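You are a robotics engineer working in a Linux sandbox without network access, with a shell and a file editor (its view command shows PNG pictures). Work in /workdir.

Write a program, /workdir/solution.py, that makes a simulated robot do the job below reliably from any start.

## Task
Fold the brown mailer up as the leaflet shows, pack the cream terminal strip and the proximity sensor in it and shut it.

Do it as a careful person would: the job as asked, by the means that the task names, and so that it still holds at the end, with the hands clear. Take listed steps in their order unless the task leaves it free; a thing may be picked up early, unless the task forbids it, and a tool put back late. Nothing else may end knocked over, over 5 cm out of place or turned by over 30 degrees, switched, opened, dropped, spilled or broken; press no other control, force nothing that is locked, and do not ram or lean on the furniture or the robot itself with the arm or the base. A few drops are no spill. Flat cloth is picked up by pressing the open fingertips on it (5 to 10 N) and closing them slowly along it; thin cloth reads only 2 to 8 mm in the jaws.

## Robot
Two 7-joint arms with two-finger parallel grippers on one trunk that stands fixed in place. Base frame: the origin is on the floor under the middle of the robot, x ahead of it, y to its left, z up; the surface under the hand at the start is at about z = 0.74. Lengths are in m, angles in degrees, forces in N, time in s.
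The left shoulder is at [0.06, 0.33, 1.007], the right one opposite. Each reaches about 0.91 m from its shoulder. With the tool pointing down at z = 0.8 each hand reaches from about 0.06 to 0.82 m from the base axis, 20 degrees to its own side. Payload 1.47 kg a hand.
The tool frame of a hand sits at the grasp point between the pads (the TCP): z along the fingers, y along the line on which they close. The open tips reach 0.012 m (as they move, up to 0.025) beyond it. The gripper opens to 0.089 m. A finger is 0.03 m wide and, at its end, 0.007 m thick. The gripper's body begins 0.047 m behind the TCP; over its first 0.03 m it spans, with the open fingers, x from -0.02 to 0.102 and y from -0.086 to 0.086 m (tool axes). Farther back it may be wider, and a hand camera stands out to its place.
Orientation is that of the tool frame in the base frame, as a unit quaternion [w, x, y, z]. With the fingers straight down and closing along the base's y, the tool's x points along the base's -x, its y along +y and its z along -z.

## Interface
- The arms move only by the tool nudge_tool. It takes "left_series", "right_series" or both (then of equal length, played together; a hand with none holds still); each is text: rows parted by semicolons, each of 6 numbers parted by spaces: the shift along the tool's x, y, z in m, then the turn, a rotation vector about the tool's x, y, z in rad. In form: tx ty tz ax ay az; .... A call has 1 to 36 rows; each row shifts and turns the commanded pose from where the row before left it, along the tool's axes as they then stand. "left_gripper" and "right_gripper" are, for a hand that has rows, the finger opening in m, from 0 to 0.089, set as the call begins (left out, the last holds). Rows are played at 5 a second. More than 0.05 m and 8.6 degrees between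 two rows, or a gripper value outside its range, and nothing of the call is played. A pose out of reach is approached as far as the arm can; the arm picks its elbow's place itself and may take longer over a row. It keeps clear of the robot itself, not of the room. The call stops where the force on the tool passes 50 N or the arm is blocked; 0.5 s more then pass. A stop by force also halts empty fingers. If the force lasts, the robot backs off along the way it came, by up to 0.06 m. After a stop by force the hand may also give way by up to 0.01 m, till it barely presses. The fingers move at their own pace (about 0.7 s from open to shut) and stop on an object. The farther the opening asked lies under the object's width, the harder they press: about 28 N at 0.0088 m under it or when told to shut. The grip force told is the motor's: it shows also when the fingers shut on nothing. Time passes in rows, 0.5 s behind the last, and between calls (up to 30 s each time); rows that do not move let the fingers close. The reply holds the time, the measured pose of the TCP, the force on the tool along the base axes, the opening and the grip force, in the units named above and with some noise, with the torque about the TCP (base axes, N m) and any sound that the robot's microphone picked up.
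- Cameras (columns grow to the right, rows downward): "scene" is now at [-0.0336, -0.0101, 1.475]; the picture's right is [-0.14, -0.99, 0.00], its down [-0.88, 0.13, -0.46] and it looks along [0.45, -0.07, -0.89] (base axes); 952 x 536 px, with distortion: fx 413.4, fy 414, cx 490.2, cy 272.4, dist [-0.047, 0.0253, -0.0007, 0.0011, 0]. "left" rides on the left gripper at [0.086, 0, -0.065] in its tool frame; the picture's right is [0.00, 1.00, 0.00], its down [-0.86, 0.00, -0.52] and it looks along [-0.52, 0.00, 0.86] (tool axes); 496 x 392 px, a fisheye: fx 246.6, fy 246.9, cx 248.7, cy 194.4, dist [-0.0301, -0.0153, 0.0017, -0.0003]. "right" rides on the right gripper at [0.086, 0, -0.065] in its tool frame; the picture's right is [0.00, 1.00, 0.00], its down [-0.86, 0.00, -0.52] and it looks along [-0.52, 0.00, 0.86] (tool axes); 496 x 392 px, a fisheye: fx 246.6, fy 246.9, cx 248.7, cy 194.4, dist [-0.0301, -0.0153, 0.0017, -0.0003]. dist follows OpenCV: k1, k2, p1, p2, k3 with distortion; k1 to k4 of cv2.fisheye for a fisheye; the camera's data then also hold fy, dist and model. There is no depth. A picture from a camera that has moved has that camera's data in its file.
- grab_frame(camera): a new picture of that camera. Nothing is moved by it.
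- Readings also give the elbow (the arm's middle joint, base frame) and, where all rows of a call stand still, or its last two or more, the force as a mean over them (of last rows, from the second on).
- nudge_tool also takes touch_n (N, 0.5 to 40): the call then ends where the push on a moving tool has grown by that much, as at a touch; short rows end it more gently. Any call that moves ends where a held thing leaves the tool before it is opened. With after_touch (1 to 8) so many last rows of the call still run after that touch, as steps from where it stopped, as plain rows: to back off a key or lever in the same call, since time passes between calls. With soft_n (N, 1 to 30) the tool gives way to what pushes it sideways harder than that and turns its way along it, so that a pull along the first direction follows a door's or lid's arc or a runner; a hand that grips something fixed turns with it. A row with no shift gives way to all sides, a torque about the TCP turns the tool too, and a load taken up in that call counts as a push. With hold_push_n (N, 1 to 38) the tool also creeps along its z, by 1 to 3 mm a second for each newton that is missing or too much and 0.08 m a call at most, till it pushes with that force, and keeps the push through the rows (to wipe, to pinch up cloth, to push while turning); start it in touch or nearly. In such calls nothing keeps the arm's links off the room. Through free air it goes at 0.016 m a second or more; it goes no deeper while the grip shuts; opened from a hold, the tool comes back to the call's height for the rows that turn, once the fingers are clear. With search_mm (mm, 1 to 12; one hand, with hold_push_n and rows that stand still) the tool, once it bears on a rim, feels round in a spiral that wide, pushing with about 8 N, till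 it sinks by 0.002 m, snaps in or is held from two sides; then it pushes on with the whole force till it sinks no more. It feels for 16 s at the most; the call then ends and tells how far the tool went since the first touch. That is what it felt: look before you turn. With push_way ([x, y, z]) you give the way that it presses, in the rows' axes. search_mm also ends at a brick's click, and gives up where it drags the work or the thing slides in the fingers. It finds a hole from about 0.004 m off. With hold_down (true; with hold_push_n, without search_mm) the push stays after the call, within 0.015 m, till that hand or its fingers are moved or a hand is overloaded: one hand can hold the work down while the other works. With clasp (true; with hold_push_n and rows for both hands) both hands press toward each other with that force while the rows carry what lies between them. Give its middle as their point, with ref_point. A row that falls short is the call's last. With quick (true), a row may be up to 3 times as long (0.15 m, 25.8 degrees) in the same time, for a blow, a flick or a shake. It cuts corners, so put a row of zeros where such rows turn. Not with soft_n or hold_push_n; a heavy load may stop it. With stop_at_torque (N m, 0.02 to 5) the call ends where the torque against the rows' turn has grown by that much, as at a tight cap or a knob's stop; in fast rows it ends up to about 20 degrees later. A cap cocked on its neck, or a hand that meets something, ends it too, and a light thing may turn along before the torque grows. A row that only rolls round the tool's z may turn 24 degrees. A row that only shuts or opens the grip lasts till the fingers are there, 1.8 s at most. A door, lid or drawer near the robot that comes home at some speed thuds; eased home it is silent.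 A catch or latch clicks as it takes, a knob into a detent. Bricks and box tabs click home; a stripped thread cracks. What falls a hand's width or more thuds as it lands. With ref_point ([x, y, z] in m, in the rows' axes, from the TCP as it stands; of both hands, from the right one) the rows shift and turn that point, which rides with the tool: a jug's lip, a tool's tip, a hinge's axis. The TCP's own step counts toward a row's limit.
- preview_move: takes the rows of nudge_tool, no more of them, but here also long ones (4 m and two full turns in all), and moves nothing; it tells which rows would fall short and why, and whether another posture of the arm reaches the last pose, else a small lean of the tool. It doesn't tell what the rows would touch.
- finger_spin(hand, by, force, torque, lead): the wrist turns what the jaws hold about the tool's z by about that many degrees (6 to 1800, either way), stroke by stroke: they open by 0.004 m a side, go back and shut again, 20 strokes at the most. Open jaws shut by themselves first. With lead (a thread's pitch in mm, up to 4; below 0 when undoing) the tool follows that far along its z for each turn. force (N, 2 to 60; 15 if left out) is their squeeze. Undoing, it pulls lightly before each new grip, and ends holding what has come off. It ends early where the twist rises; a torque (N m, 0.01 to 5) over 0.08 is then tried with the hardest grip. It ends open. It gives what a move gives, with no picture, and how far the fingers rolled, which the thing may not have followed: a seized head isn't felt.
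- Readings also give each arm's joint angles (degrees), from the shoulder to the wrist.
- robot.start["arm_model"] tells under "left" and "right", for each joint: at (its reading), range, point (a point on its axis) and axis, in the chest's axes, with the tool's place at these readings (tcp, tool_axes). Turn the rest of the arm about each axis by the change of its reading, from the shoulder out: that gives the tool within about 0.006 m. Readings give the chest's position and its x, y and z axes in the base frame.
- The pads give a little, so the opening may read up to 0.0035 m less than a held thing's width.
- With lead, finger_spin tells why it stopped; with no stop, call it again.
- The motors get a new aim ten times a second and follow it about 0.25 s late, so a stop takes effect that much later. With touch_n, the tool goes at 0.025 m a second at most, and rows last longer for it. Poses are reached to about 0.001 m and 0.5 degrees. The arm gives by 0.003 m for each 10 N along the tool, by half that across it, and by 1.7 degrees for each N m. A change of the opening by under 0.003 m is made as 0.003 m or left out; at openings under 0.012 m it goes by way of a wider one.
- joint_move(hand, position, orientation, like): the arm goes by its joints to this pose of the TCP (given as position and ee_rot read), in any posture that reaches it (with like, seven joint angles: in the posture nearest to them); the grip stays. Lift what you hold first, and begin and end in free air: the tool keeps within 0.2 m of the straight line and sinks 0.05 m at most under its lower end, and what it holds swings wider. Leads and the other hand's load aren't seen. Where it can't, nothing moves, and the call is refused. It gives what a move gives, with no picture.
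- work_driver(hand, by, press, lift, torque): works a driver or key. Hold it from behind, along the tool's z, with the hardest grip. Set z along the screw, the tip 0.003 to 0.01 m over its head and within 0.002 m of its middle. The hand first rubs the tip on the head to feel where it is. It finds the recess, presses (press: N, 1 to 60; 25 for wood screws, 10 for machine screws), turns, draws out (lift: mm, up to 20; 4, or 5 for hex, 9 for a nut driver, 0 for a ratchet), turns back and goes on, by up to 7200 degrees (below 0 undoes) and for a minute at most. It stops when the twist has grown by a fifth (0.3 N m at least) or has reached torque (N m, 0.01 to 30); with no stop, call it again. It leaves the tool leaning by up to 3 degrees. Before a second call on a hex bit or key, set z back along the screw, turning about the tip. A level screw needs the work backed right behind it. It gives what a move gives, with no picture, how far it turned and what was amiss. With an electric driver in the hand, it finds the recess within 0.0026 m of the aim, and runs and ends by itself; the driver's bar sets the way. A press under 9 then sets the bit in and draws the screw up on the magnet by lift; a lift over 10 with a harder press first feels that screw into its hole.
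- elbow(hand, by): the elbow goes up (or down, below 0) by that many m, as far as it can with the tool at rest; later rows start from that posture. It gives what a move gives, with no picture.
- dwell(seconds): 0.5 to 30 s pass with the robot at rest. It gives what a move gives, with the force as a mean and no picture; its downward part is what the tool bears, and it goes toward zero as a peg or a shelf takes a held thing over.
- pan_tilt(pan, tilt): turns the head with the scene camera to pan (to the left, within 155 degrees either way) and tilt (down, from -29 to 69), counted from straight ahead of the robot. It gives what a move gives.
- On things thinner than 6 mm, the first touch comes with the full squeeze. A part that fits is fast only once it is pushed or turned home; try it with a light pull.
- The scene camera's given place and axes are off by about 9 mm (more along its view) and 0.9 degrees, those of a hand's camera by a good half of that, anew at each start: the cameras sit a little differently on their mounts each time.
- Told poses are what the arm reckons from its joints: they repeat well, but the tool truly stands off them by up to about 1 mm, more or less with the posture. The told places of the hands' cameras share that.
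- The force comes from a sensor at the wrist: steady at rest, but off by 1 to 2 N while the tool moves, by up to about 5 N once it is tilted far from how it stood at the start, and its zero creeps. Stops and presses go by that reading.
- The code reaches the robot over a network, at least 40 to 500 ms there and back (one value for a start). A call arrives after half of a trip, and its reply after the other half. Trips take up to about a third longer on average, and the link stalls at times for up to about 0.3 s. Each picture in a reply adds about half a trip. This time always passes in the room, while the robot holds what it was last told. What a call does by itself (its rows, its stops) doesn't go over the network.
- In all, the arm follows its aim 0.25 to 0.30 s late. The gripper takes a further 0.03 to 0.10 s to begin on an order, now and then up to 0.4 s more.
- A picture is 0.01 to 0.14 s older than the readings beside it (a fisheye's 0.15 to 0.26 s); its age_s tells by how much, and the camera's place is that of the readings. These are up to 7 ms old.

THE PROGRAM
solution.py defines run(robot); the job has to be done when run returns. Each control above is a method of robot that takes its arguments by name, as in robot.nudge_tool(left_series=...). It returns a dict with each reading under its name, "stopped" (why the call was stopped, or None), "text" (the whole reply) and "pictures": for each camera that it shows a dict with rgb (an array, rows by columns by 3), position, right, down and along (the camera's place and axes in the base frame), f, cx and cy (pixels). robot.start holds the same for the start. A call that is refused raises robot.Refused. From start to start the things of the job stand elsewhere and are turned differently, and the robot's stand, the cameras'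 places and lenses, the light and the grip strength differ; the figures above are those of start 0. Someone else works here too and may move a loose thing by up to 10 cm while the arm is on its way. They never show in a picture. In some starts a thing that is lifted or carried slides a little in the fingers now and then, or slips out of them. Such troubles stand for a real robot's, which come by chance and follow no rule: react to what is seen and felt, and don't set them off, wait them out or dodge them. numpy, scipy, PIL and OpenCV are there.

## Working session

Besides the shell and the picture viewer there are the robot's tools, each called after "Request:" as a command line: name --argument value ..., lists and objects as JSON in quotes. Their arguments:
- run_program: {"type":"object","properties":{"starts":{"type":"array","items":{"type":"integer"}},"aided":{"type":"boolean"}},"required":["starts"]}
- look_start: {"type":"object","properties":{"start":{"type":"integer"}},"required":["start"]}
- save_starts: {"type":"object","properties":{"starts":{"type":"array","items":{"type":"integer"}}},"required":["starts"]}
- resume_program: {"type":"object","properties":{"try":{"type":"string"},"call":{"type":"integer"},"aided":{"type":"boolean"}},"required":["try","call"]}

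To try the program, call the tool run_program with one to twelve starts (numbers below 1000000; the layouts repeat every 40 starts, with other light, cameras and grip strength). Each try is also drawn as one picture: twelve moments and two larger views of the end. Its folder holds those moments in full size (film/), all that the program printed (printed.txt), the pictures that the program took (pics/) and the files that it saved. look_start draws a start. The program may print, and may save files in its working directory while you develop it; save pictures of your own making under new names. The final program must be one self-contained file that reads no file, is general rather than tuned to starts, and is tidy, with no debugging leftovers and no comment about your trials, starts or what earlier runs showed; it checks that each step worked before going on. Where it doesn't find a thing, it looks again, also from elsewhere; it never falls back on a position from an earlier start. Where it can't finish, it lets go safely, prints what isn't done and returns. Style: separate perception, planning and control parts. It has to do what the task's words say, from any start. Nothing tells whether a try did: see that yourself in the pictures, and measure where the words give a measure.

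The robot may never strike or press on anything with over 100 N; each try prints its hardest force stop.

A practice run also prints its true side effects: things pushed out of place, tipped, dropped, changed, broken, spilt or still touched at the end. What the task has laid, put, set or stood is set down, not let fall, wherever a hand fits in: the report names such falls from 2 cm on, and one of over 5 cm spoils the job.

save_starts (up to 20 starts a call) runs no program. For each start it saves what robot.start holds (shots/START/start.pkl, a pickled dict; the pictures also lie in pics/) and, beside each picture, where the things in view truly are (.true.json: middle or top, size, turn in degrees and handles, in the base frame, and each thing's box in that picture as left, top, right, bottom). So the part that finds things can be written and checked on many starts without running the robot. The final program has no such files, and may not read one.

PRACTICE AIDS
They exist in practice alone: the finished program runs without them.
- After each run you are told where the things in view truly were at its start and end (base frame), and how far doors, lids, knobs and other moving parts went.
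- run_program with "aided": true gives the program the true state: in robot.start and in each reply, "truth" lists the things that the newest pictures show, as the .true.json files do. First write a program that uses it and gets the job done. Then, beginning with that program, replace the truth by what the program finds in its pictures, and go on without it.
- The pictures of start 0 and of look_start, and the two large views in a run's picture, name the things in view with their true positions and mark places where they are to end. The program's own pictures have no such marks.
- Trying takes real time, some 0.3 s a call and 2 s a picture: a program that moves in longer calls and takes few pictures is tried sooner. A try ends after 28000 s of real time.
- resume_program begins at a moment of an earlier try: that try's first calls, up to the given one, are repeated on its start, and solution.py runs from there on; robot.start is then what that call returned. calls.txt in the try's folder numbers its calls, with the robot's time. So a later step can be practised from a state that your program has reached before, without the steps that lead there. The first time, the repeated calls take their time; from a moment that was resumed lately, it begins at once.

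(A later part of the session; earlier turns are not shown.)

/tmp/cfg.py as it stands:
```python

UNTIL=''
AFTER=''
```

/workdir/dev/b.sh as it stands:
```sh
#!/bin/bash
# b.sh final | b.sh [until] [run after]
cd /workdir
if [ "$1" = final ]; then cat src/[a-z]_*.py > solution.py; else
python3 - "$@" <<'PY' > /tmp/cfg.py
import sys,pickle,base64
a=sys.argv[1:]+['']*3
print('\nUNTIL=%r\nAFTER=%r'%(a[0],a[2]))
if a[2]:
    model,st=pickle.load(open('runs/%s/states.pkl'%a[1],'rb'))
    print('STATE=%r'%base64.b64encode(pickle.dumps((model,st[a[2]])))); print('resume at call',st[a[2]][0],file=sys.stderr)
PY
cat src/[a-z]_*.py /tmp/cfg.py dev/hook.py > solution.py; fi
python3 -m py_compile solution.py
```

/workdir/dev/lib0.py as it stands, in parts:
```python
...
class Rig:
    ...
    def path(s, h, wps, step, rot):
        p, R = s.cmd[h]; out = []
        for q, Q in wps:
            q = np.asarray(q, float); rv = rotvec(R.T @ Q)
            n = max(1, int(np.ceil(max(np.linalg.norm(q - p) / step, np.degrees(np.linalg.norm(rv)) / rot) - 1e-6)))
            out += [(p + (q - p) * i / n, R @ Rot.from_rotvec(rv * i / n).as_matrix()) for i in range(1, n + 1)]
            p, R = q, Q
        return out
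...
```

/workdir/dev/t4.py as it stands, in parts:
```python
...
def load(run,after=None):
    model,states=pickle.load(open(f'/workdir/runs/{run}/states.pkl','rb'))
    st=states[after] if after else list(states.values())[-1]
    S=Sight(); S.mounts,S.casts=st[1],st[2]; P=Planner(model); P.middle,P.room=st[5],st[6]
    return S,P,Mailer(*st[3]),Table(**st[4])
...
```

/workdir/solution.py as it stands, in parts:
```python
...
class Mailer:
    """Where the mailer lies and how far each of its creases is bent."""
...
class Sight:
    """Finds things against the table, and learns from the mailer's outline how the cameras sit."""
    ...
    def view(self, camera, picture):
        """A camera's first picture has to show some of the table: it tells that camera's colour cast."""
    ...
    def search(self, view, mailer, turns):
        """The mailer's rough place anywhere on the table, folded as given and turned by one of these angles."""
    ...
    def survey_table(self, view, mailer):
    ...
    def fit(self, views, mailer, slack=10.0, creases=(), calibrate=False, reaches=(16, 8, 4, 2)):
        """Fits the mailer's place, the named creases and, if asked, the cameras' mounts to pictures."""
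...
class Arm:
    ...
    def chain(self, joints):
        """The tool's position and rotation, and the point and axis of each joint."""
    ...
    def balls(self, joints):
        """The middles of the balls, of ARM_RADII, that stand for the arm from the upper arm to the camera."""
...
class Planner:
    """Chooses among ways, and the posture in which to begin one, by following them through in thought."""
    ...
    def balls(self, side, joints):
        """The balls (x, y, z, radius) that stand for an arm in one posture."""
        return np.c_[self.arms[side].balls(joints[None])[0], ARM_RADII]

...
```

```bash
cd /workdir; tail -32 runs/078_start296/calls.txt | awk '{printf "%s:%s:%s ", $1,$2,$4}'; echo; ls runs/078_start296/pics | grep png | tail -14 | tr '\n' ' '; echo; echo; tail -75 runs/078_start303/calls.txt | awk '{printf "%s:%s:%s ", $1,$2,$4}'; echo; ls runs/078_start303/pics | grep png | tail -22 | tr '\n' ' '; echo; ls runs/078_start303/film; cat dev/hook.py; sed -n '/^class Table/,/^# Planning/p' src/c_perception.py
```

```text
265:722.3:joint_move 266:724.0:nudge_tool 267:728.1:nudge_tool 268:729.4:dwell 269:729.7:grab_frame 270:734.4:nudge_tool 271:734.7:grab_frame 272:735.4:grab_frame 273:742.2:joint_move 274:743.9:nudge_tool 275:747.4:nudge_tool 276:748.7:dwell 277:749.0:grab_frame 278:750.6:nudge_tool 279:756.1:nudge_tool 280:757.8:nudge_tool 281:762.8:nudge_tool 282:763.2:grab_frame 283:764.9:dwell 284:765.2:grab_frame 285:769.5:nudge_tool 286:777.5:nudge_tool 287:779.0:nudge_tool 288:781.9:nudge_tool 289:784.1:nudge_tool 290:788.6:nudge_tool 291:790.7:nudge_tool 292:791.7:nudge_tool 293:792.8:nudge_tool 294:794.3:nudge_tool 295:795.4:nudge_tool 296:798.0:nudge_tool 
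278_scene.png 279_scene.png 280_scene.png 281_scene.png 286_left.png 291_scene.png 293_left.png 300_scene.png 307_left.png 309_scene.png 310_scene.png 315_right.png 320_scene.png 322_right.png 

341:812.1:grab_frame 342:815.7:joint_move 343:818.7:joint_move 344:820.1:nudge_tool 345:822.9:nudge_tool 346:830.7:nudge_tool 347:831.7:nudge_tool 348:832.5:nudge_tool 349:833.4:nudge_tool 350:834.4:nudge_tool 351:841.2:nudge_tool 352:853.7:dwell 353:856.7:nudge_tool 354:857.9:nudge_tool 355:859.5:nudge_tool 356:861.1:nudge_tool 357:861.2:grab_frame 358:864.5:joint_move 359:865.7:nudge_tool 360:867.9:nudge_tool 361:875.8:nudge_tool 362:876.8:nudge_tool 363:878.1:nudge_tool 364:879.5:nudge_tool 365:880.5:nudge_tool 366:881.7:nudge_tool 367:883.9:nudge_tool 368:886.0:nudge_tool 369:891.2:joint_move 370:892.4:nudge_tool 371:894.8:nudge_tool 372:894.9:grab_frame 373:896.6:nudge_tool 374:898.7:nudge_tool 375:900.3:nudge_tool 376:900.3:grab_frame 377:902.1:nudge_tool 378:904.3:nudge_tool 379:906.7:nudge_tool 380:906.7:grab_frame 381:912.8:joint_move 382:914.0:nudge_tool 383:919.9:nudge_tool 384:923.5:nudge_tool 385:930.3:nudge_tool 386:931.1:nudge_tool 387:933.8:nudge_tool 388:935.2:nudge_tool 389:937.2:nudge_tool 390:938.4:nudge_tool 391:940.1:nudge_tool 392:943.7:nudge_tool 393:948.3:nudge_tool 394:960.9:dwell 395:962.1:nudge_tool 396:964.6:nudge_tool 397:964.7:grab_frame 398:967.2:joint_move 399:968.6:nudge_tool 400:970.2:nudge_tool 401:973.0:joint_move 402:974.6:nudge_tool 403:976.9:nudge_tool 404:977.0:grab_frame 405:978.1:dwell 406:978.1:grab_frame 407:979.2:dwell 408:979.3:grab_frame 409:979.7:grab_frame 410:980.8:dwell 411:980.9:grab_frame 412:982.0:dwell 413:982.0:grab_frame 414:984.2:nudge_tool 415:986.6:nudge_tool 
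336_right.png 338_scene.png 339_scene.png 344_right.png 349_scene.png 351_right.png 358_scene.png 365_right.png 367_scene.png 372_scene.png 376_scene.png 393_scene.png 408_scene.png 412_scene.png 416_scene.png 434_scene.png 441_scene.png 443_left.png 445_right.png 446_scene.png 448_left.png 450_right.png 
00_0s.png
01_78s.png
02_170s.png
03_332s.png
04_512s.png
05_584s.png
06_649s.png
07_731s.png
08_812s.png
09_900s.png
10_965s.png
11_987s.png


# ---- dev only
import pickle, sys, time, base64, traceback
np.set_printoptions(suppress=True, precision=1, linewidth=200)
SHORT = {'front wall':'F','back wall':'B','left front ear':'lfe','right front ear':'rfe','left back ear':'lbe','right back ear':'rbe','left outer wall':'lo','right outer wall':'ro','left wall top':'lt','right wall top':'rt','left inner wall':'li','right inner wall':'ri','lid':'lid','left lid wing':'lw','right lid wing':'rw','tuck flap':'tuck'}
class D: job = None; lines = []; truth = {}; states = {}; shown = {}; n = 0; base = 0; pics = []; joints = []
def log(*a): D.lines.append(' '.join(str(v) for v in a))
def take(rep):
    for t in rep.get('truth') or []: D.truth[t['name']] = t
def tstate(full=False):
    m = D.truth.get('brown mailer')
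    if not m: return ''
    s = 'T(%.0f %.0f z%.0f y%.1f t%.0f)' % (1000 * m['centre'][0], 1000 * m['centre'][1], 1000 * m['centre'][2] - 741, (m['yaw'] + 180) % 180 - 90, m['tilt'])
    for k, v in SHORT.items():
        t = D.truth.get('brown mailer ' + k)
        if t and (abs(t['now'] - D.shown.get(v, 0)) > 1.5 or (full and abs(t['now']) > 1.5)):
            s += ' %s=%.0f' % (v, t['now']); D.shown[v] = t['now']
    for k in ('cream terminal strip', 'proximity sensor'):
        t = D.truth.get(k)
        if t and (np.abs(np.array(t['centre']) - D.shown.get(k, 0)).max() > .0025):
            s += ' %s(%.0f %.0f z%.0f y%.0f t%.0f)' % (k.split()[-1], *(1000 * np.array(t['centre']) - (0, 0, 740)), t['yaw'], t['tilt']); D.shown[k] = np.array(t['centre'])
    return s
def where():
    names = []
    f = sys._getframe(2)
    while f and len(names) < 9:
        me = f.f_locals.get('self')
        if isinstance(me, Trip) and f.f_code.co_name in ('go', 'touch'): names.append('+'.join(f.f_locals.get('legs') or [f.f_locals.get('leg')]))
        elif isinstance(me, Job): names.append(f.f_code.co_name); break
        f = f.f_back
    return '/'.join(reversed(names))
_call = Rig.call
def call(self, control, **a):
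    try: r = _call(self, control, **a)
    except Failed as f: log('REFUSED', f); raise
    finally: D.n += 1
    take(self.readings)
    side = LEFT if ('left_series' in a or a.get('hand') == 'left') else RIGHT if ('right_series' in a or a.get('hand') == 'right') else getattr(D, 'side', LEFT)
    D.side = side
    p = self.pose(side); tip = apply(p, (0, 0, finger_length(min(self.opening(side), 89))))
    fr = D.job.mailer.frame if D.job and D.job.mailer else np.eye(4)
    heard = [l for l in self.readings['text'].splitlines() if l.startswith('heard')]
    log('%3d %5.0fs %-26s %s %-4s p%s o%.1f f%s' % (D.base + D.n, self.readings['time_s'], where(), NAME[side][0], control[:4], apply(np.linalg.inv(fr), tip), self.opening(side), fr[:3, :3].T @ self.force(side)), tstate(), ('STOP ' + str(r)[:60]) if r else '', *heard)
    D.joints.append((D.base + D.n, side, self.joints(side).round().tolist()))
    if 'out of reach' in self.readings['text']: log('       REACH', self.joints(LEFT), self.joints(RIGHT), [l for l in self.readings['text'].splitlines() if 'reach' in l])
    return r
Rig.call = call
def picture(self, camera):
    rep = self.robot.grab_frame(camera=camera); D.n += 1; take(rep)
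    D.pics.append((D.base + D.n, camera, {k: (cv2.imencode('.jpg', np.asarray(v), [1, 97, cv2.IMWRITE_JPEG_SAMPLING_FACTOR, cv2.IMWRITE_JPEG_SAMPLING_FACTOR_444])[1] if k == 'rgb' else v) for k, v in rep['pictures'][camera].items()}, dict(D.truth), D.job.mailer, where(), {s: (self.pose(s), self.opening(s)) for s in NAME}))
    return rep['pictures'][camera]
Rig.picture = picture
_find = Job.find_mailer
def find(self, *a, **k):
    t = time.process_time(); r = _find(self, *a, **k); m = self.mailer; T = D.truth.get('brown mailer')
    err = ' err(%.1f %.1f %.1f)' % (m.x - 1000 * T['centre'][0], m.y - 1000 * T['centre'][1], m.yaw - ((T['yaw'] + 180) % 180 - 90)) if T else ''
    log('%3d    FIND %.1f %.1f %.1f moved %.1f%s ag %.2f cpu %.1f' % (D.base + D.n, m.x, m.y, m.yaw, r, err, D.ag, time.process_time() - t), ' '.join('%s=%.0f' % (c, m.folds[c]) for c in self.loose), tstate())
    return r
Job.find_mailer = find
_ag = Sight.agreement
def ag(self, *a):
    D.ag = _ag(self, *a); return D.ag
Sight.agreement = ag
_opt = Job.options
def options(self, side, ways, *a, **k):
    t = time.process_time(); o = _opt(self, side, ways, *a, **k)
    if o: log('       PLAN', NAME[side], 'way', [w is o[0].way for w in ways].index(True), 'cost %.1f' % o[0].cost, o[0].at_home.round(), 'cpu %.1f' % (time.process_time() - t))
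    return o
Job.options = options
_mp = match_part
def match_part(image, plan, part, least, shade=np.asarray, ground=0.0):
    scores = []; mm = cv2.minMaxLoc
    def spy(a): r = mm(a); scores.append(r[1]); return r
    cv2.minMaxLoc = spy
    try: f = _mp(image, plan, part, -9, shade, ground)
    finally: cv2.minMaxLoc = mm
    r = (max(scores[-11:]), f[0, 3], f[1, 3], np.degrees(np.arctan2(f[1, 0], f[0, 0]))); T = [t for k, t in D.truth.items() if k.endswith(part.name)]
    err = ' err(%.1f %.1f %.1f)' % (r[1] - 1000 * T[0]['centre'][0], r[2] - 1000 * T[0]['centre'][1], (r[3] - T[0]['yaw'] + 90) % 180 - 90) if T else ''
    log('       PART', part.name, shade.__name__, 'score %.2f at %.0f %.0f %.0f' % r, err, 'local', apply(np.linalg.inv(D.job.mailer.frame), (r[1], r[2], 740))[:2])
    return f if r[0] > least else None
_oh = Sight.overhang
def oh(self, view, grip):
    r = _oh(self, view, grip); T = [apply(np.linalg.inv(grip), 1000 * np.array(t['centre'])) for k, t in D.truth.items() if k.endswith(('strip', 'sensor'))]
    log('       OVERHANG', r, min(T, key=np.linalg.norm) if T else ''); return r
Sight.overhang = oh
def wrap(name):
    f = getattr(Job, name)
    def g(self, *a, **k):
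        if name in SKIP: return
        log('==', name, a); r = f(self, *a, **k)
        m = self.mailer
        D.states[name] = (D.base + D.n, self.sight.mounts, self.sight.casts, (m.x, m.y, m.yaw, m.folds), vars(self.table), self.planner.middle, self.planner.room)
        log('== done', name, 'call', D.base + D.n, tstate(True))
        if name == UNTIL: raise Failed('dev stop')
        return r
    setattr(Job, name, g)
STEPS = [n for n in ('survey', 'raise_front_wall', 'raise_back_wall', 'fold_sides', 'pack', 'fold_flaps', 'shut') if hasattr(Job, n)]
SKIP = STEPS[:STEPS.index(AFTER) + 1] if AFTER else []
for n in STEPS: wrap(n)
_init = Job.__init__
def init(self, robot):
    if AFTER:
        model, st = pickle.loads(base64.b64decode(STATE))
        robot.start.update({k: v for k, v in model.items() if k not in robot.start or k == 'arm_model'})
    _init(self, robot); D.job = self; take(robot.start)
    D.model = {k: robot.start[k] for k in ('arm_model', 'chest position', 'chest axes')}
    if AFTER:
        D.base, self.sight.mounts, self.sight.casts, m, t, self.planner.middle, self.planner.room = st
        self.mailer, self.table = Mailer(*m), Table(**t); self.loose = ('back',) if 'wall' in AFTER else () if AFTER == 'survey' else ('lid',)
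Job.__init__ = init
_run = run
def run(robot):
    try: _run(robot)
    except Exception: log(traceback.format_exc()); print(traceback.format_exc()[-600:])
    finally:
        open('log.txt', 'w').write('\n'.join(D.lines) + '\n')
        pickle.dump((D.model, D.states), open('states.pkl', 'wb'))
        pickle.dump([(n, c, p, t, m and (m.x, m.y, m.yaw, m.folds), w, h) for n, c, p, t, m, w, h in D.pics], open('pics.pkl', 'wb'))
        pickle.dump(D.joints, open('joints.pkl', 'wb'))
class Table:
    """The table's near edge (at the foot of its front face), its two ends, and points on the low and the tall things on it."""
    edge: float
    ends: tuple
    low: np.ndarray
    tall: np.ndarray


class Sight:
    """Finds things against the table, and learns from the mailer's outline how the cameras sit."""

    def __init__(self):
        self.mounts = {camera: np.zeros(7) for camera in MOUNT_ERROR}
        self.casts = {}

    def view(self, camera, picture):
        """A camera's first picture has to show some of the table: it tells that camera's colour cast."""
        view = View(camera, picture)
        if camera not in self.casts:
            light = view.rgb.sum(axis=2)
            self.casts[camera] = np.percentile(cv2.blur(view.tint, (5, 5))[light > 0.6 * np.median(light)], 3)
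        view.tint -= self.casts[camera]
        return view

    def from_above(self, view, image, plan=WORKSPACE, height=CARD):
        return sample(image, view.project(plan.points(height), self.mounts[view.camera]))

    def shadow(self, view, mailer, plan):
        """The part of the table that the mailer hides from a camera."""
        eye = view.place(self.mounts[view.camera])[:3, 3]
        loops = [eye + (rim - eye) * (eye[2] - TABLE_Z) / np.maximum(eye[2] - rim[:, 2:], 20) for rim in mailer.rims((0,))]
        return fill((plan.rows, plan.columns), [plan.pixels(loop) for loop in loops])

    def search(self, view, mailer, turns):
        """The mailer's rough place anywhere on the table, folded as given and turned by one of these angles."""
        half, cell = 110, WORKSPACE.cell
        evidence = self.from_above(view, (view.tint > CARD_TINT).astype(np.float32) - view.table())
        evidence = cv2.copyMakeBorder(evidence, half, half, half, half, cv2.BORDER_CONSTANT)
        patch = Plan.around((mailer.x, mailer.y), half * cell, cell)
        found = []
        for yaw in mailer.yaw + np.asarray(turns):
            inside = self.shadow(view, replace(mailer, yaw=yaw), patch)
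            template = (2.0 * inside - cv2.dilate(inside, disc(5))).astype(np.float32)
            _, score, _, (column, row) = cv2.minMaxLoc(cv2.matchTemplate(evidence, template, cv2.TM_CCORR))
            found.append((score / abs(template).sum(), *WORKSPACE.place(row, column), yaw))
        return Mailer(*max(found)[1:], mailer.folds)

    def agreement(self, view, mailer):
        """Of what is seen along the mailer's outline, the share that is card inside and table outside."""
        inside = fill(view.tint.shape, [view.project(rim, self.mounts[view.camera]) for rim in mailer.rims()])
        inside = cv2.morphologyEx(inside, cv2.MORPH_CLOSE, disc(2))
        inner = cv2.erode(inside, disc(2)) > cv2.erode(inside, disc(5))
        outer = cv2.dilate(inside, disc(5)) > cv2.dilate(inside, disc(2))
        card, table = view.tint > CARD_TINT, view.table()
        right, wrong = card[inner].sum() + table[outer].sum(), table[inner].sum() + card[outer].sum()
        return right / max(right + wrong, 0.3 * (inner.sum() + outer.sum()), 1)

    def bare_table(self, view):
        """Two masks over the workspace: where the bare table is seen, and the table's whole top."""
        light = self.from_above(view, view.rgb[..., 2], height=0)
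        bare = (self.from_above(view, view.tint, height=0) < TABLE_TINT) & (light > 0)
        lit = (bare & (light > 0.7 * np.median(light[bare]))).astype(np.uint8)
        _, labels, stats, _ = cv2.connectedComponentsWithStats(cv2.morphologyEx(lit, cv2.MORPH_OPEN, disc(6)))
        areas = stats[1:, cv2.CC_STAT_AREA]
        if not len(areas):
            raise Failed("the table is not in sight")
        large = np.isin(labels, 1 + np.flatnonzero(areas > areas.max() / 8))
        return bare, fill(bare.shape, [cv2.convexHull(cv2.findNonZero(large.astype(np.uint8)))[:, 0]])

    def survey_table(self, view, mailer):
        bare, top = self.bare_table(view)
        things = (cv2.erode(top, disc(3)) > bare) & ~cv2.dilate(self.shadow(view, mailer, WORKSPACE), disc(3)).astype(bool)
        things = cv2.morphologyEx(things.astype(np.uint8), cv2.MORPH_OPEN, np.ones((2, 2)))
        _, labels, stats, _ = cv2.connectedComponentsWithStats(things)
        tall = stats[labels, cv2.CC_STAT_AREA] * WORKSPACE.cell ** 2 > 5000
        x, y = WORKSPACE.place(*np.nonzero(top))
        return Table(x[abs(y - mailer.y) < 150].min(), (y.min(), y.max()),
                     *(np.column_stack(WORKSPACE.place(*np.nonzero(things & kind))) for kind in (~tall, tall)))

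    def tints_past(self, view, mailer, balls):
        """The tints of the table within reach, left blank where the mailer or a ball (x, y, z, radius) is in the way."""
        eye = view.place(self.mounts[view.camera])[:3, 3]
        rays = WITHIN_REACH.points(10) - eye
        rays /= np.linalg.norm(rays, axis=2, keepdims=True)
        middles = balls[:, :3] - eye
        hidden = ((middles ** 2).sum(axis=1) - (rays @ middles.T) ** 2 < (balls[:, 3] + 45) ** 2).any(axis=2)
        hidden |= cv2.dilate(self.shadow(view, mailer, WITHIN_REACH), disc(2)) > 0
        return np.where(hidden, np.nan, self.from_above(view, cv2.blur(view.tint, (3, 3)), WITHIN_REACH, 10))

    def part_on_table(self, view, part, mailer, plan, likely=None):
        """The pose of a part's foot on the table, or None.

        On the bare table its tints tell it. Close to other things its grey has to do, but only where it is likely.
        """
        tint = self.from_above(view, np.minimum(view.tint, 0.45), plan, part.height / 2)
        tint[cv2.dilate(self.shadow(view, mailer, plan), disc(int(6 / plan.cell))) > 0] = 0
        foot = match_part(tint, plan, part, 0.78)
        if foot is None and likely is not None:
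            return match_part(greyness(tint) * likely, plan, part, 0.5, greyness)
        return foot

    def parts_in_mailer(self, view, parts, mailer):
        """The poses, in the mailer's frame, of those of the parts that are seen in it from above.

        Card in the shade is as grey as they are, so the tints are first put right for the light.
        """
        plan = Plan.around((mailer.x, mailer.y), 150, 1.0)
        points, found = plan.points(0), {}
        free = within(points, mailer.frame, HALF_DEPTH + 1, WING_Y)
        tints = cv2.GaussianBlur(np.minimum(view.tint, 0.45) - 0.15 * np.log(view.rgb.sum(axis=2) + 12), (0, 0), 0.7)
        for part in parts:
            image = detail(self.from_above(view, tints, plan, CARD + 0.7 * part.height)) * free
            foot = match_part(image, plan, part, 0.5, detail, 0.21)
            if foot is not None:
                free &= ~within(points, foot, part.length / 2 + 5, part.width / 2 + 5)
                found[part] = shifted(np.linalg.solve(mailer.frame, foot), (0, 0, CARD))
        return found

    def overhang(self, view, grip):
        """How far a held part reaches from the pose grip toward the camera, or None if the table is not behind it."""
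        reach, across = np.mgrid[70:5:-0.5, -3:4]
        points = apply(grip, np.dstack([-reach, across, np.full(reach.shape, 2)]))
        tint = sample(view.tint, view.project(points, self.mounts[view.camera]))
        first = np.argmax(tint.mean(axis=1) > TABLE_TINT)
        return reach[first, 0] if first > 4 else None

    def match_outline(self, view, mailer, reach):
        """Pairs points of the mailer's outline with the nearest step from card to table in a picture.

        Gives the points' numbers, the pixels found and the outward normals there.
        """
        loops = [view.project(rim, self.mounts[view.camera]) for rim in mailer.rims()]
        zoom = 3
        mask = cv2.morphologyEx(fill(view.tint.shape, loops, zoom), cv2.MORPH_CLOSE, disc(2 * zoom)).astype(np.float32)
        pixels = np.vstack(loops)
        along = np.vstack([np.roll(loop, -1, axis=0) - np.roll(loop, 1, axis=0) for loop in loops])
        normals = along[:, ::-1] * (1, -1) / (np.linalg.norm(along, axis=1, keepdims=True) + 1e-9)

        def beside(offsets):
            return pixels[:, None] + normals[:, None] * np.asarray(offsets)[:, None]

        covered = sample(mask, zoom * (beside([-4, -2, -0.6, 0.6, 2, 4]) + 0.5) - 0.5) > 0.5
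        outward = covered[:, 1:3].all(axis=1) & ~covered[:, 3:].any(axis=1)
        inward = covered[:, 3:5].all(axis=1) & ~covered[:, :3].any(axis=1)
        in_picture = ((pixels > 4) & (pixels < np.array(view.tint.shape[::-1]) - 5)).all(axis=1)
        normals[inward] *= -1
        numbers = np.flatnonzero((outward | inward) & in_picture)
        pixels, normals = pixels[numbers], normals[numbers]
        if not len(numbers):
            return numbers, pixels, normals

        offsets = np.arange(-reach - 3, reach + 3.1, 0.5)
        tint, warmth = sample(view.tint, beside(offsets)), sample(view.warmth, beside(offsets))
        before, after = slice(0, -11), slice(11, None)
        middle = (warmth[:, before] + warmth[:, after]) / 2
        first, second = warmth[:, 5:-6] - middle, warmth[:, 6:-5] - middle
        steps = (tint[:, before] > CARD_TINT) & (tint[:, after] < TABLE_TINT) & (first >= 0) & (second < 0)
        places = offsets[5:-6] + 0.5 * first / np.maximum(first - second, 1e-6)
        nearest = np.where(steps, abs(places), np.inf).argmin(axis=1)
        rows = np.arange(len(numbers))
        found = steps[rows, nearest]
        hits = pixels + normals * places[rows, nearest][:, None]
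        return numbers[found], hits[found], normals[found]

    def fit(self, views, mailer, slack=10.0, creases=(), calibrate=False, reaches=(16, 8, 4, 2)):
        """Fits the mailer's place, the named creases and, if asked, the cameras' mounts to pictures."""
        cameras = sorted({view.camera for view in views}) if calibrate else []
        bends = [mailer.folds.get(name, 0) for name in creases]
        prior = np.r_[mailer.x, mailer.y, mailer.yaw, bends, np.zeros(7 * len(cameras))]
        spread = np.concatenate([[slack, slack, slack / 2], np.full(len(creases), 10.0)]
                                + [np.r_[np.repeat(MOUNT_ERROR[camera], 3), 0.5] for camera in cameras])

        def unpack(values):
            mounts = dict(zip(cameras, values[3 + len(creases):].reshape(-1, 7)))
            return Mailer(*values[:3], {**mailer.folds, **dict(zip(creases, values[3:]))}), {**self.mounts, **mounts}

        def misses(values, matches):
            guess, mounts = unpack(values)
            points = np.vstack(guess.rims())
            return [((view.project(points[numbers], mounts[view.camera]) - hits) * normals).sum(axis=1) + mounts[view.camera][6]
                    for view, (numbers, hits, normals) in zip(views, matches)]

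        values = prior.copy()
        for reach in reaches:
            matches = [self.match_outline(view, unpack(values)[0], reach) for view in views]
            for _ in range(3):
                weights = 0.5 / np.sqrt(1 + (np.concatenate(misses(values, matches)) / (reach / 4)) ** 2)
                values = least_squares(lambda v: np.r_[weights * np.concatenate(misses(v, matches)), (v - prior) / spread],
                                       values, method="lm", x_scale=spread, max_nfev=2 * len(values) + 4).x
            self.mounts = unpack(values)[1]
        return unpack(values)[0]
```

```bash
cd /workdir; cat src/[a-z]_*.py > /tmp/lib.py; cat > dev/p296.py <<'E'


def run(robot):
    import pickle
    print(robot.start['text'][:1300])
    out = {k: v for k, v in robot.start.items() if k != 'pictures'}
    out['pic'] = robot.grab_frame(camera='scene')['pictures']['scene']
    pickle.dump(out, open('state.pkl', 'wb'))
E
cp dev/p296.py solution.py
```

```text
(no output)
```

Request:
resume_program --try "078_start296" --call 290 --aided false

```text
start 296: the program ran to its end; ended at 789 s after 1 calls; force stops 0; side effects: none; picture: runs/079_start296/film.png
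truly, at the start (base frame, m): brown mailer middle [0.595, 0.032, 0.741], turned -72.0 degrees; cream terminal strip middle [0.627, 0.361, 0.748], turned 45.0 degrees; brown mailer inside top [0.599, 0.033, 0.743], turned -72.0 degrees; proximity sensor middle [0.624, -0.271, 0.752], turned -71.0 degrees; brown mailer left inner wall middle [0.534, 0.216, 0.741], turned to 0.0 degrees (shut 90.0, open 0.0); brown mailer left wall top middle [0.544, 0.183, 0.741], turned to 0.0 degrees (shut 90.0, open 0.0); brown mailer left outer wall middle [0.556, 0.15, 0.741], turned to -0.0 degrees (shut 90.0, open 0.0); brown mailer left front ear middle [0.477, 0.113, 0.741], turned to -0.0 degrees (shut 90.0, open 0.0); brown mailer left back ear middle [0.641, 0.168, 0.741], turned to 0.0 degrees (shut 90.0, open 0.0); brown mailer front wall middle [0.512, 0.004, 0.741], turned to 0.0 degrees (shut 90.0, open 0.0); brown mailer left lid wing middle [0.728, 0.187, 0.741], turned to 0.0 degrees (shut 90.0, open 0.0); brown mailer back wall middle [0.679, 0.06, 0.741], turned to -0.0 degrees (shut 90.0, open 0.0); brown mailer lid middle [0.761, 0.087, 0.741], turned to -0.0 degrees (shut 90.0, open 0.0)
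truly, at the end (base frame, m): brown mailer middle [0.511, 0.012, 0.741], turned -82.0 degrees; cream terminal strip middle [0.51, 0.033, 0.751], turned 8.0 degrees; brown mailer inside top [0.515, 0.013, 0.743], turned -82.0 degrees; proximity sensor middle [0.525, -0.014, 0.755], turned 8.0 degrees; brown mailer right lid wing middle [0.582, -0.084, 0.86], turned to 0.2 degrees (shut 90.0, open 0.0); brown mailer left lid wing middle [0.554, 0.124, 0.86], turned to 0.1 degrees (shut 90.0, open 0.0); brown mailer right wall top middle [0.523, -0.077, 0.805], turned to 80.7 degrees (shut 90.0, open 0.0); brown mailer right front ear middle [0.492, -0.082, 0.772], turned to 89.5 degrees (shut 90.0, open 0.0); brown mailer right outer wall middle [0.524, -0.081, 0.773], turned to 89.6 degrees (shut 90.0, open 0.0); brown mailer left wall top middle [0.499, 0.101, 0.805], turned to 81.9 degrees (shut 90.0, open 0.0); brown mailer right inner wall middle [0.523, -0.074, 0.775], turned to 98.5 degrees (shut 90.0, open 0.0); brown mailer tuck flap middle [0.567, 0.02, 0.942], turned to 1.4 degrees (shut 90.0, open 0.0); brown mailer right back ear middle [0.555, -0.073, 0.772], turned to 89.5 degrees (shut 90.0, open 0.0); brown mailer left outer wall middle [0.498, 0.105, 0.773], turned to 89.6 degrees (shut 90.0, open 0.0); brown mailer left front ear middle [0.467, 0.097, 0.772], turned to 89.5 degrees (shut 90.0, open 0.0); brown mailer left inner wall middle [0.499, 0.098, 0.774], turned to 97.4 degrees (shut 90.0, open 0.0)
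truly, parts that move: brown mailer left inner wall turns from 90 (shut) to 0 (open) degrees: 0 at the start, 0 to 109 on the way, 97.4 at the end; brown mailer left wall top turns from 90 (shut) to 0 (open) degrees: 0 at the start, 0 to 99.2 on the way, 81.9 at the end; brown mailer left outer wall turns from 90 (shut) to 0 (open) degrees: -0 at the start, -0 to 90.4 on the way, 89.6 at the end; brown mailer left front ear turns from 90 (shut) to 0 (open) degrees: -0 at the start, -12.9 to 147 on the way, 89.5 at the end; brown mailer left back ear turns from 90 (shut) to 0 (open) degrees: 0 at the start, -5.7 to 136.7 on the way, 89.5 at the end; brown mailer front wall turns from 90 (shut) to 0 (open) degrees: 0 at the start, 0 to 142.6 on the way, 89.8 at the end; brown mailer left lid wing turns from 90 (shut) to 0 (open) degrees: 0 at the start, 0 to 0.2 on the way, 0.1 at the end; brown mailer back wall turns from 90 (shut) to 0 (open) degrees: -0 at the start, -0 to 138.5 on the way, 89.1 at the end
time_s: 788.6
left_position: [0.4111, 0.4008, 1.0585]
left_ee_rot: [-0.001, 0.657, 0.754, 0.0]
left_wrist_force: [0.1, 0.1, 0.6]
left_wrist_torque: [-0.01, 0.01, 0.0]
left_opening: 0.088
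left_finger_force: 0.1
left_joint angles: [28.4, -28.4, -31.1, 124.3, -14.5, 81.0, 100.6]
left_elbow: [-0.0149, 0.4011, 1.2861]
right_position: [0.436, -0.3514, 1.056]
right_ee_rot: [0.102, -0.075, 0.992, 0.006]
right_wrist_force: [-0.4, 0.4, 0.3]
right_wrist_torque: [-0.07, -0.03, -0.02]
right_opening: 0.0365
right_finger_force: 0.0
right_joint angles: [-111.4, 54.9, 131.9, 129.7, -42.7, 82.4, -154.9]
right_elbow: [0.0161, -0.5491, 1.2041]
right joints allow a turn about the tool's z of: [360.0, -40.0]
the right forearm leant on something, up to 60 N
chest position: [0.0, 0.0002, 1.007]
chest axes: [[1.0, 0.0003, 0.0001], [-0.0003, 1.0, -0.0004], [-0.0001, 0.0004, 1.0]]
head pan, tilt: [0.1, 57.9]
hardest press of base, trunk or arm so far: 60 N
stops so far: 1
stopped in row 10 (right hand): the arm was blocked (forearm on something outside); the commanded pose is now the measured one
```

```bash
cd /workdir; dev/b.sh final; cmp solution.py dev/final_v4.py && echo restored; cat dev/dry.py | head -60; ls runs/079_start296 runs/078_start296/pics | head -20; python3 - <<'E'
import pickle,sys,numpy as np,json,cv2
np.set_printoptions(suppress=True,precision=0,linewidth=200)
sys.path.insert(0,'/workdir')
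import solution as S
st=pickle.load(open('runs/079_start296/state.pkl','rb'))
print([k for k in st])
P=S.Planner(st) if 'arm_model' in st else None
if P:
    j=np.array(st['right_joint angles'])
    b=P.balls(S.RIGHT,j); print(np.c_[b,b[:,1]-b[:,3]])
    print(P.arms[S.RIGHT].chain(j[None])[2][0])
    print(P.arms[S.RIGHT].limits)
E
```

```text
restored
"""Kinematic dry run of the job's planning on a fake robot."""
import pickle,json,glob,time,sys,copy
exec(''.join(open(f).read() for f in sorted(glob.glob('/workdir/src/[a-z]_*.py'))))
np.set_printoptions(suppress=True,precision=1,linewidth=200)
def truth(n):
    T={}
    for f in glob.glob(f'/workdir/shots/{n}/pics/*.true.json'):
        d=json.load(open(f))
        for t in (d if isinstance(d,list) else d.get('things',d)): T[t['name']]=t
    return T
class Fake:
    class Refused(Exception): pass
    def __init__(s,n):
        s.start=pickle.load(open(f'/workdir/shots/{n}/start.pkl','rb')); s.arms={k:Arm(s.start,k) for k in NAME}
        s.q={k:np.array(s.start[NAME[k]+'_joint angles']) for k in NAME}; s.miss=0; s.start.update(s.reply())
    def pose(s,k):
        p,R,_,_=s.arms[k].chain(s.q[k][None]); return pose_of(p[0],R[0])
    def reply(s,stopped=None):
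        r={'stopped':stopped,'text':'heard: click'}
        for k,n in NAME.items():
            P=s.pose(k); x,y,z,w=Rotation.from_matrix(P[:3,:3]).as_quat()
            r.update({n+'_position':P[:3,3]/1000,n+'_ee_rot':[w,x,y,z],n+'_opening':.003,n+'_wrist_force':np.random.randn(3),n+'_joint angles':s.q[k].copy()})
        return r
    def nudge_tool(s,touch_n=None,**a):
        for k,n in NAME.items():
            if n+'_series' in a:
                P=s.pose(k); rows=a[n+'_series'].split(';')
                for row in rows[:max(1,len(rows)-2)] if touch_n else rows:
                    v=np.array(row.split(),float); P=P@pose_of(1000*v[:3],Rotation.from_rotvec(v[3:]).as_matrix())
                    q,miss=s.arms[k].solve(s.q[k][None],P,5); s.q[k]=q[0]; s.watch(k,miss[0])
        return s.reply('touch' if touch_n and touch_n!=8 else None)
    def watch(s,k,miss):
        if not hasattr(s,'P'): return
        w=s.P.wants(k,s.q[k][None],s.q[-k])[0]
        for t,v in (('other',45-12*w[1]),('body',50-25*w[0]),('limit',20-8*w[4]),('fold',8-3*w[7]),('miss',-miss)):
            if v<s.worst.get(t,(1e9,))[0]: s.worst[t]=(v,s.tag)
    def joint_move(s,hand,position,orientation,like):
        k=LEFT if hand=='left' else RIGHT; q=np.array(like); p,R,_,_=s.arms[k].chain(q[None])
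        s.q[k]=s.arms[k].solve(q[None]+(np.random.uniform(-6,6),0,0,0,0,0,0),pose_of(p[0],R[0]),5)[0][0]; return s.reply()
    def preview_move(s,**a): return {'text':'','stopped':None}
    def dwell(s,**a): return s.reply()
    pan_tilt=dwell
holds_card=lambda *a: True
holds=lambda *a: True
TERMS='body other room height limit elbow wrist fold'.split()
def why(P,side,option,frame,others):
    """The worst term of each kind along an option's way."""
    arm=P.arms[side]; q=option.at_home[None]; other=others[None]; p0,R0,_,_=arm.chain(q); pose=pose_of(p0[0],R0[0]); out={}
    for name,leg in option.way.items():
        other=others.get(name,other)
        for p in densify(pose,[frame@x for x in leg],40,10):
            q,miss=arm.solve(q,p,3); w=np.r_[P.wants(side,q,other)[0],np.sqrt(2*miss[0])]
            for t,v in zip(TERMS+['miss'],w):
                if v>out.get(t,(0.8,))[0]: out[t]=(v,name)
        pose=frame@leg[-1]
    return ' '.join('%s %.0f@%s'%(t,v*v,n) for t,(v,n) in out.items())
class Dry(Job):
    def __init__(s,n,place=None):
        s.fake=Fake(n); super().__init__(s.fake); s.T=truth(n); s.log=[]
        m=s.T['brown mailer']; s.mailer=Mailer(1000*m['centre'][0],1000*m['centre'][1],(m['yaw']+180)%180-90)
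runs/078_start296/pics:
000_left.json
000_left.png
000_right.json
000_right.png
000_scene.json
000_scene.png
007_scene.json
007_scene.png
010_scene.json
010_scene.png
016_left.json
016_left.png
020_left.json
020_left.png
024_left.json
024_left.png
032_right.json
032_right.png
035_right.json
['stopped', 'text', 'time_s', 'left_position', 'left_ee_rot', 'left_wrist_force', 'left_wrist_torque', 'left_opening', 'left_finger_force', 'left_joint angles', 'left_elbow', 'right_position', 'right_ee_rot', 'right_wrist_force', 'right_wrist_torque', 'right_opening', 'right_finger_force', 'right_joint angles', 'right_elbow', "right joints allow a turn about the tool's z of", 'the right forearm leant on something, up to 60 N', 'chest position', 'chest axes', 'head pan, tilt', 'hardest press of base, trunk or arm so far', 'stops so far', 'stopped in row 10 (right hand)', 'arm_model', 'pic']
[[  16. -441. 1091.   60. -501.]
 [ -27. -553. 1176.   60. -613.]
 [  16. -548. 1204.   62. -610.]
 [  97. -552. 1269.   55. -607.]
 [ 168. -504. 1274.   50. -554.]
 [ 239. -457. 1278.   50. -507.]
 [ 325. -400. 1284.   55. -455.]
 [ 386. -358. 1298.   48. -406.]
 [ 401. -356. 1228.   45. -401.]
 [ 416. -354. 1154.   50. -404.]
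 [ 429. -352. 1090.   42. -394.]
 [ 335. -367. 1118.   28. -395.]]
[[  60. -330. 1007.]
 [  60. -330. 1007.]
 [ -27. -553. 1176.]
 [  16. -548. 1204.]
 [ 325. -400. 1284.]
 [ 325. -400. 1284.]
 [ 406. -355. 1203.]]
[[-175.  175.]
 [-116.  118.]
 [-175.  175.]
 [  -3.  181.]
 [-175.  175.]
 [ -95.  178.]
 [-175.  175.]]
```

```bash
cd /workdir; sed -n '60,140p' dev/dry.py; python3 - <<'E'
import pickle,sys,numpy as np,json,cv2
np.set_printoptions(suppress=True,precision=0,linewidth=200)
sys.path.insert(0,'/workdir')
import solution as S
def pic(f):
    d=json.load(open(f+'.json')); d['rgb']=cv2.imread(f+'.png')[...,::-1].copy(); return d
s=S.Sight(); v=s.view('scene',pic('runs/078_start296/pics/007_scene'))
m=s.fit([v],s.search(v,S.Mailer(450,0,0),range(-75,76,3)),30); t=s.survey_table(v,m); print(m.x,m.y,m.yaw,t.edge,t.ends)
E
sed -n '/^def ways_to_pack/,/^def ways_to_fold_wing/p;/^def ways_to_fold_tuck/,/^# ====/p' src/d_ways.py
```

```text
        m=s.T['brown mailer']; s.mailer=Mailer(1000*m['centre'][0],1000*m['centre'][1],(m['yaw']+180)%180-90)
        if place: s.mailer=Mailer(*place,{'front':85,'back':40})
        s.planner.middle=s.mailer.y; s.planner.room=(-668,756); s.table=Table(s.mailer.x-150,s.planner.room,np.zeros((0,2)),np.zeros((0,2)))
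        for k in NAME: s.go_home(k)
        s.fake.P=s.planner; s.fake.worst={}; s.fake.tag=''
    def find_mailer(s,*a,**k): return 0
    def look(s,*a): return None
    def fold_ear(s,*a): super().fold_ear(*a); return True
    def options(s,*a,**k):
        s.got=super().options(*a,**k); return s.got
    def set_out(s,side,ways,opening,frame=None,**k):
        f=sys._getframe(1)
        while f.f_code.co_name in('approach','hold_down','pinch'): f=f.f_back
        other=s.rig.joints(-side); s.fake.tag=f.f_code.co_name
        try: return super().set_out(side,ways,opening,frame,**k)
        finally:
            o=s.got[0]
            s.log.append((f.f_code.co_name,NAME[side][0],[w is o.way for w in ways].index(True),o.cost,o.at_home.round(),why(s.planner,side,o,s.mailer.frame if frame is None else frame,{None:other,**(k.get('others') or {})}) if o.cost>3 else ''))
    def show(s,tag,above=4):
        print(tag,'max %.1f'%max(l[3] for l in s.log),' '.join('%s %.0f@%s'%(t,*v) for t,v in s.fake.worst.items()),flush=True)
        for l in s.log:
            if l[3]>above: print('     %s %s way %d cost %.1f %s %s'%l,flush=True)
WORST_COST=1e9
597.5584324453548 25.089237184708082 18.008169139965357 428.0 (np.float64(-644.0), np.float64(756.0))
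def ways_to_pack(side, part, foot, opening, place, folds):
    """Takes a part that lies at the pose foot, by either end, and lays it near the back wall, at a place across the floor.

    With no place given, it is only laid beside the mailer, the other way round, to be taken anew.
    """
    def way(end):
        take = foot @ pose_of((part.grip_at, 0, 0), rz(90 - 90 * end)) @ grasp_of(part)
        aside = pose_of((3, side * 195, 0), rz(180 * (place is None))) @ grasp_of(part)
        out = side * max(250, side * take[1, 3])
        legs = {"hover": [shifted(take, (0, 0, height)) for height in (230, 115)],
                "take": [shifted(take, (0, 0, 30)), take], "lift": [shifted(take, (0, 0, 87))],
                "bring": [shifted(take, (0, out - take[1, 3], 87)), shifted(aside, (0, side * 55, 87))],
                "put aside": [shifted(aside, (0, 0, height)) for height in (87, -5)]}
        if place is None:
            return legs
        lay = shifted(grasp_of(part), (HALF_DEPTH - 10.5 - part.length / 2, place, CARD))
        return {**legs, "carry": [shifted(lay, (0, 0, 84))], "lower": [shifted(lay, (0, 0, -5))],
                "leave": [shifted(lay, (-2, 0, 40)), shifted(lay, (-12, 0, 110))]}

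    def fouling(way):
        poses = densify(way["hover"][0], way["take"] + way["lift"] + way["bring"], 25, 10)
        return sum(fouls(pose, opening, points) for pose in poses)

    points = np.vstack(Mailer(0, 0, 0, folds).rims((CARD / 2,))) - (0, 0, TABLE_Z)
    points = points[points[:, 2] > 3 * CARD]
    ways = sorted((way(1), way(-1)), key=fouling)
    return [way for way in ways if not fouling(way)] or ways[:1]


def ways_to_look_inside(side):
    return [{"view": [tips_at((-10, -side * 55, 255), aim(side, OUTWARD), FULL_OPENING)]}]


WING_OPENING = 56
WING_SQUEEZE = ((36, 50), (20, 52), (0, 55))


def ways_to_fold_wing(side):
def ways_to_fold_tuck(side, folds):
    def pinch(angle, y=50, lying=UPRIGHT):
        return pinching("tuck", (TUCK_CREASE + 44, side * y), {**lying, "tuck": angle}, aim(side, OUTWARD, 86))

    return [{"approach": [pinch(0, 130, folds), pinch(0, 50, folds)], "set": [shifted(pinch(0), (0, 0, -1))],
             "bend": [pinch(angle) for angle in span(0, 122, 4)],
             "ease": [pinch(angle) for angle in span(122, 74, 4)], "leave": [pinch(74, 140)]}]


STRADDLE_OPENING, TUCKED_IN = 50, 69
STRADDLE_LEANS = (0, -13, 15)


def ways_to_lower_lid(side, start=0, leans=STRADDLE_LEANS):
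    """Straddles the corner of lid and tuck, bends the tuck in and lowers the lid till the tuck is inside."""
    def way(lean):
        def push(lid, tuck, radius=43):
            rotation = ry(10 + 0.62 * max(0, tuck - 90) - 0.9 * lid) @ aim(side, OUTWARD, lean)
            return pushing("tuck", (TUCK_CREASE + radius, side * 25), {**UPRIGHT, "lid": lid, "tuck": tuck},
                           rotation, STRADDLE_OPENING)

        last = push(TUCKED_IN, 114, 38)
        return {"approach": [shifted(push(start, 55), (0, 0, 50)), push(start, 55)],
                "bend": [push(start, tuck) for tuck in span(55, 114, 4)],
                "lower": [push(lid, 114, 43 - max(0, lid - 64)) for lid in span(start, TUCKED_IN, 2.5)],
                "leave": [shifted(last, (-10, 0, 10)), shifted(last, (-48, side * 20, 75))]}

    return [way(lean) for lean in leans]


def ways_to_press_lid(side):
    """Comes from the top of the side wall, takes the lid over from the other hand and presses it home."""
    def push(lid):
        rotation = ry(90 - lid) @ aim(side, FAR, 35)
        return pushing("lid", (TUCK_CREASE - 15, side * 50), {**UPRIGHT, "lid": lid}, rotation)

    return [{"approach": [tips_at((-32, side * 115, 105), aim(side, FAR, 45)),
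                          tips_at((-30, side * 110, 135), aim(side, FAR, 35)), push(54)],
             "take over": [push(lid) for lid in span(54, 74, 2)], "press": [push(lid) for lid in span(74, 96, 2)],
             "leave": [shifted(push(90), (0, 0, 50))]}]


def ways_to_look_at_lid(side):
    return [{"view": [tips_at((-10, side * 170, 170), aim(side, OUTWARD, 20), FULL_OPENING)]}]
```

```bash
cd /workdir; dev/b.sh; tail -3 solution.py | cut -c1-100
```

```text
        pickle.dump((D.model, D.states), open('states.pkl', 'wb'))
        pickle.dump([(n, c, p, t, m and (m.x, m.y, m.yaw, m.folds), w, h) for n, c, p, t, m, w, h in
        pickle.dump(D.joints, open('joints.pkl', 'wb'))
```

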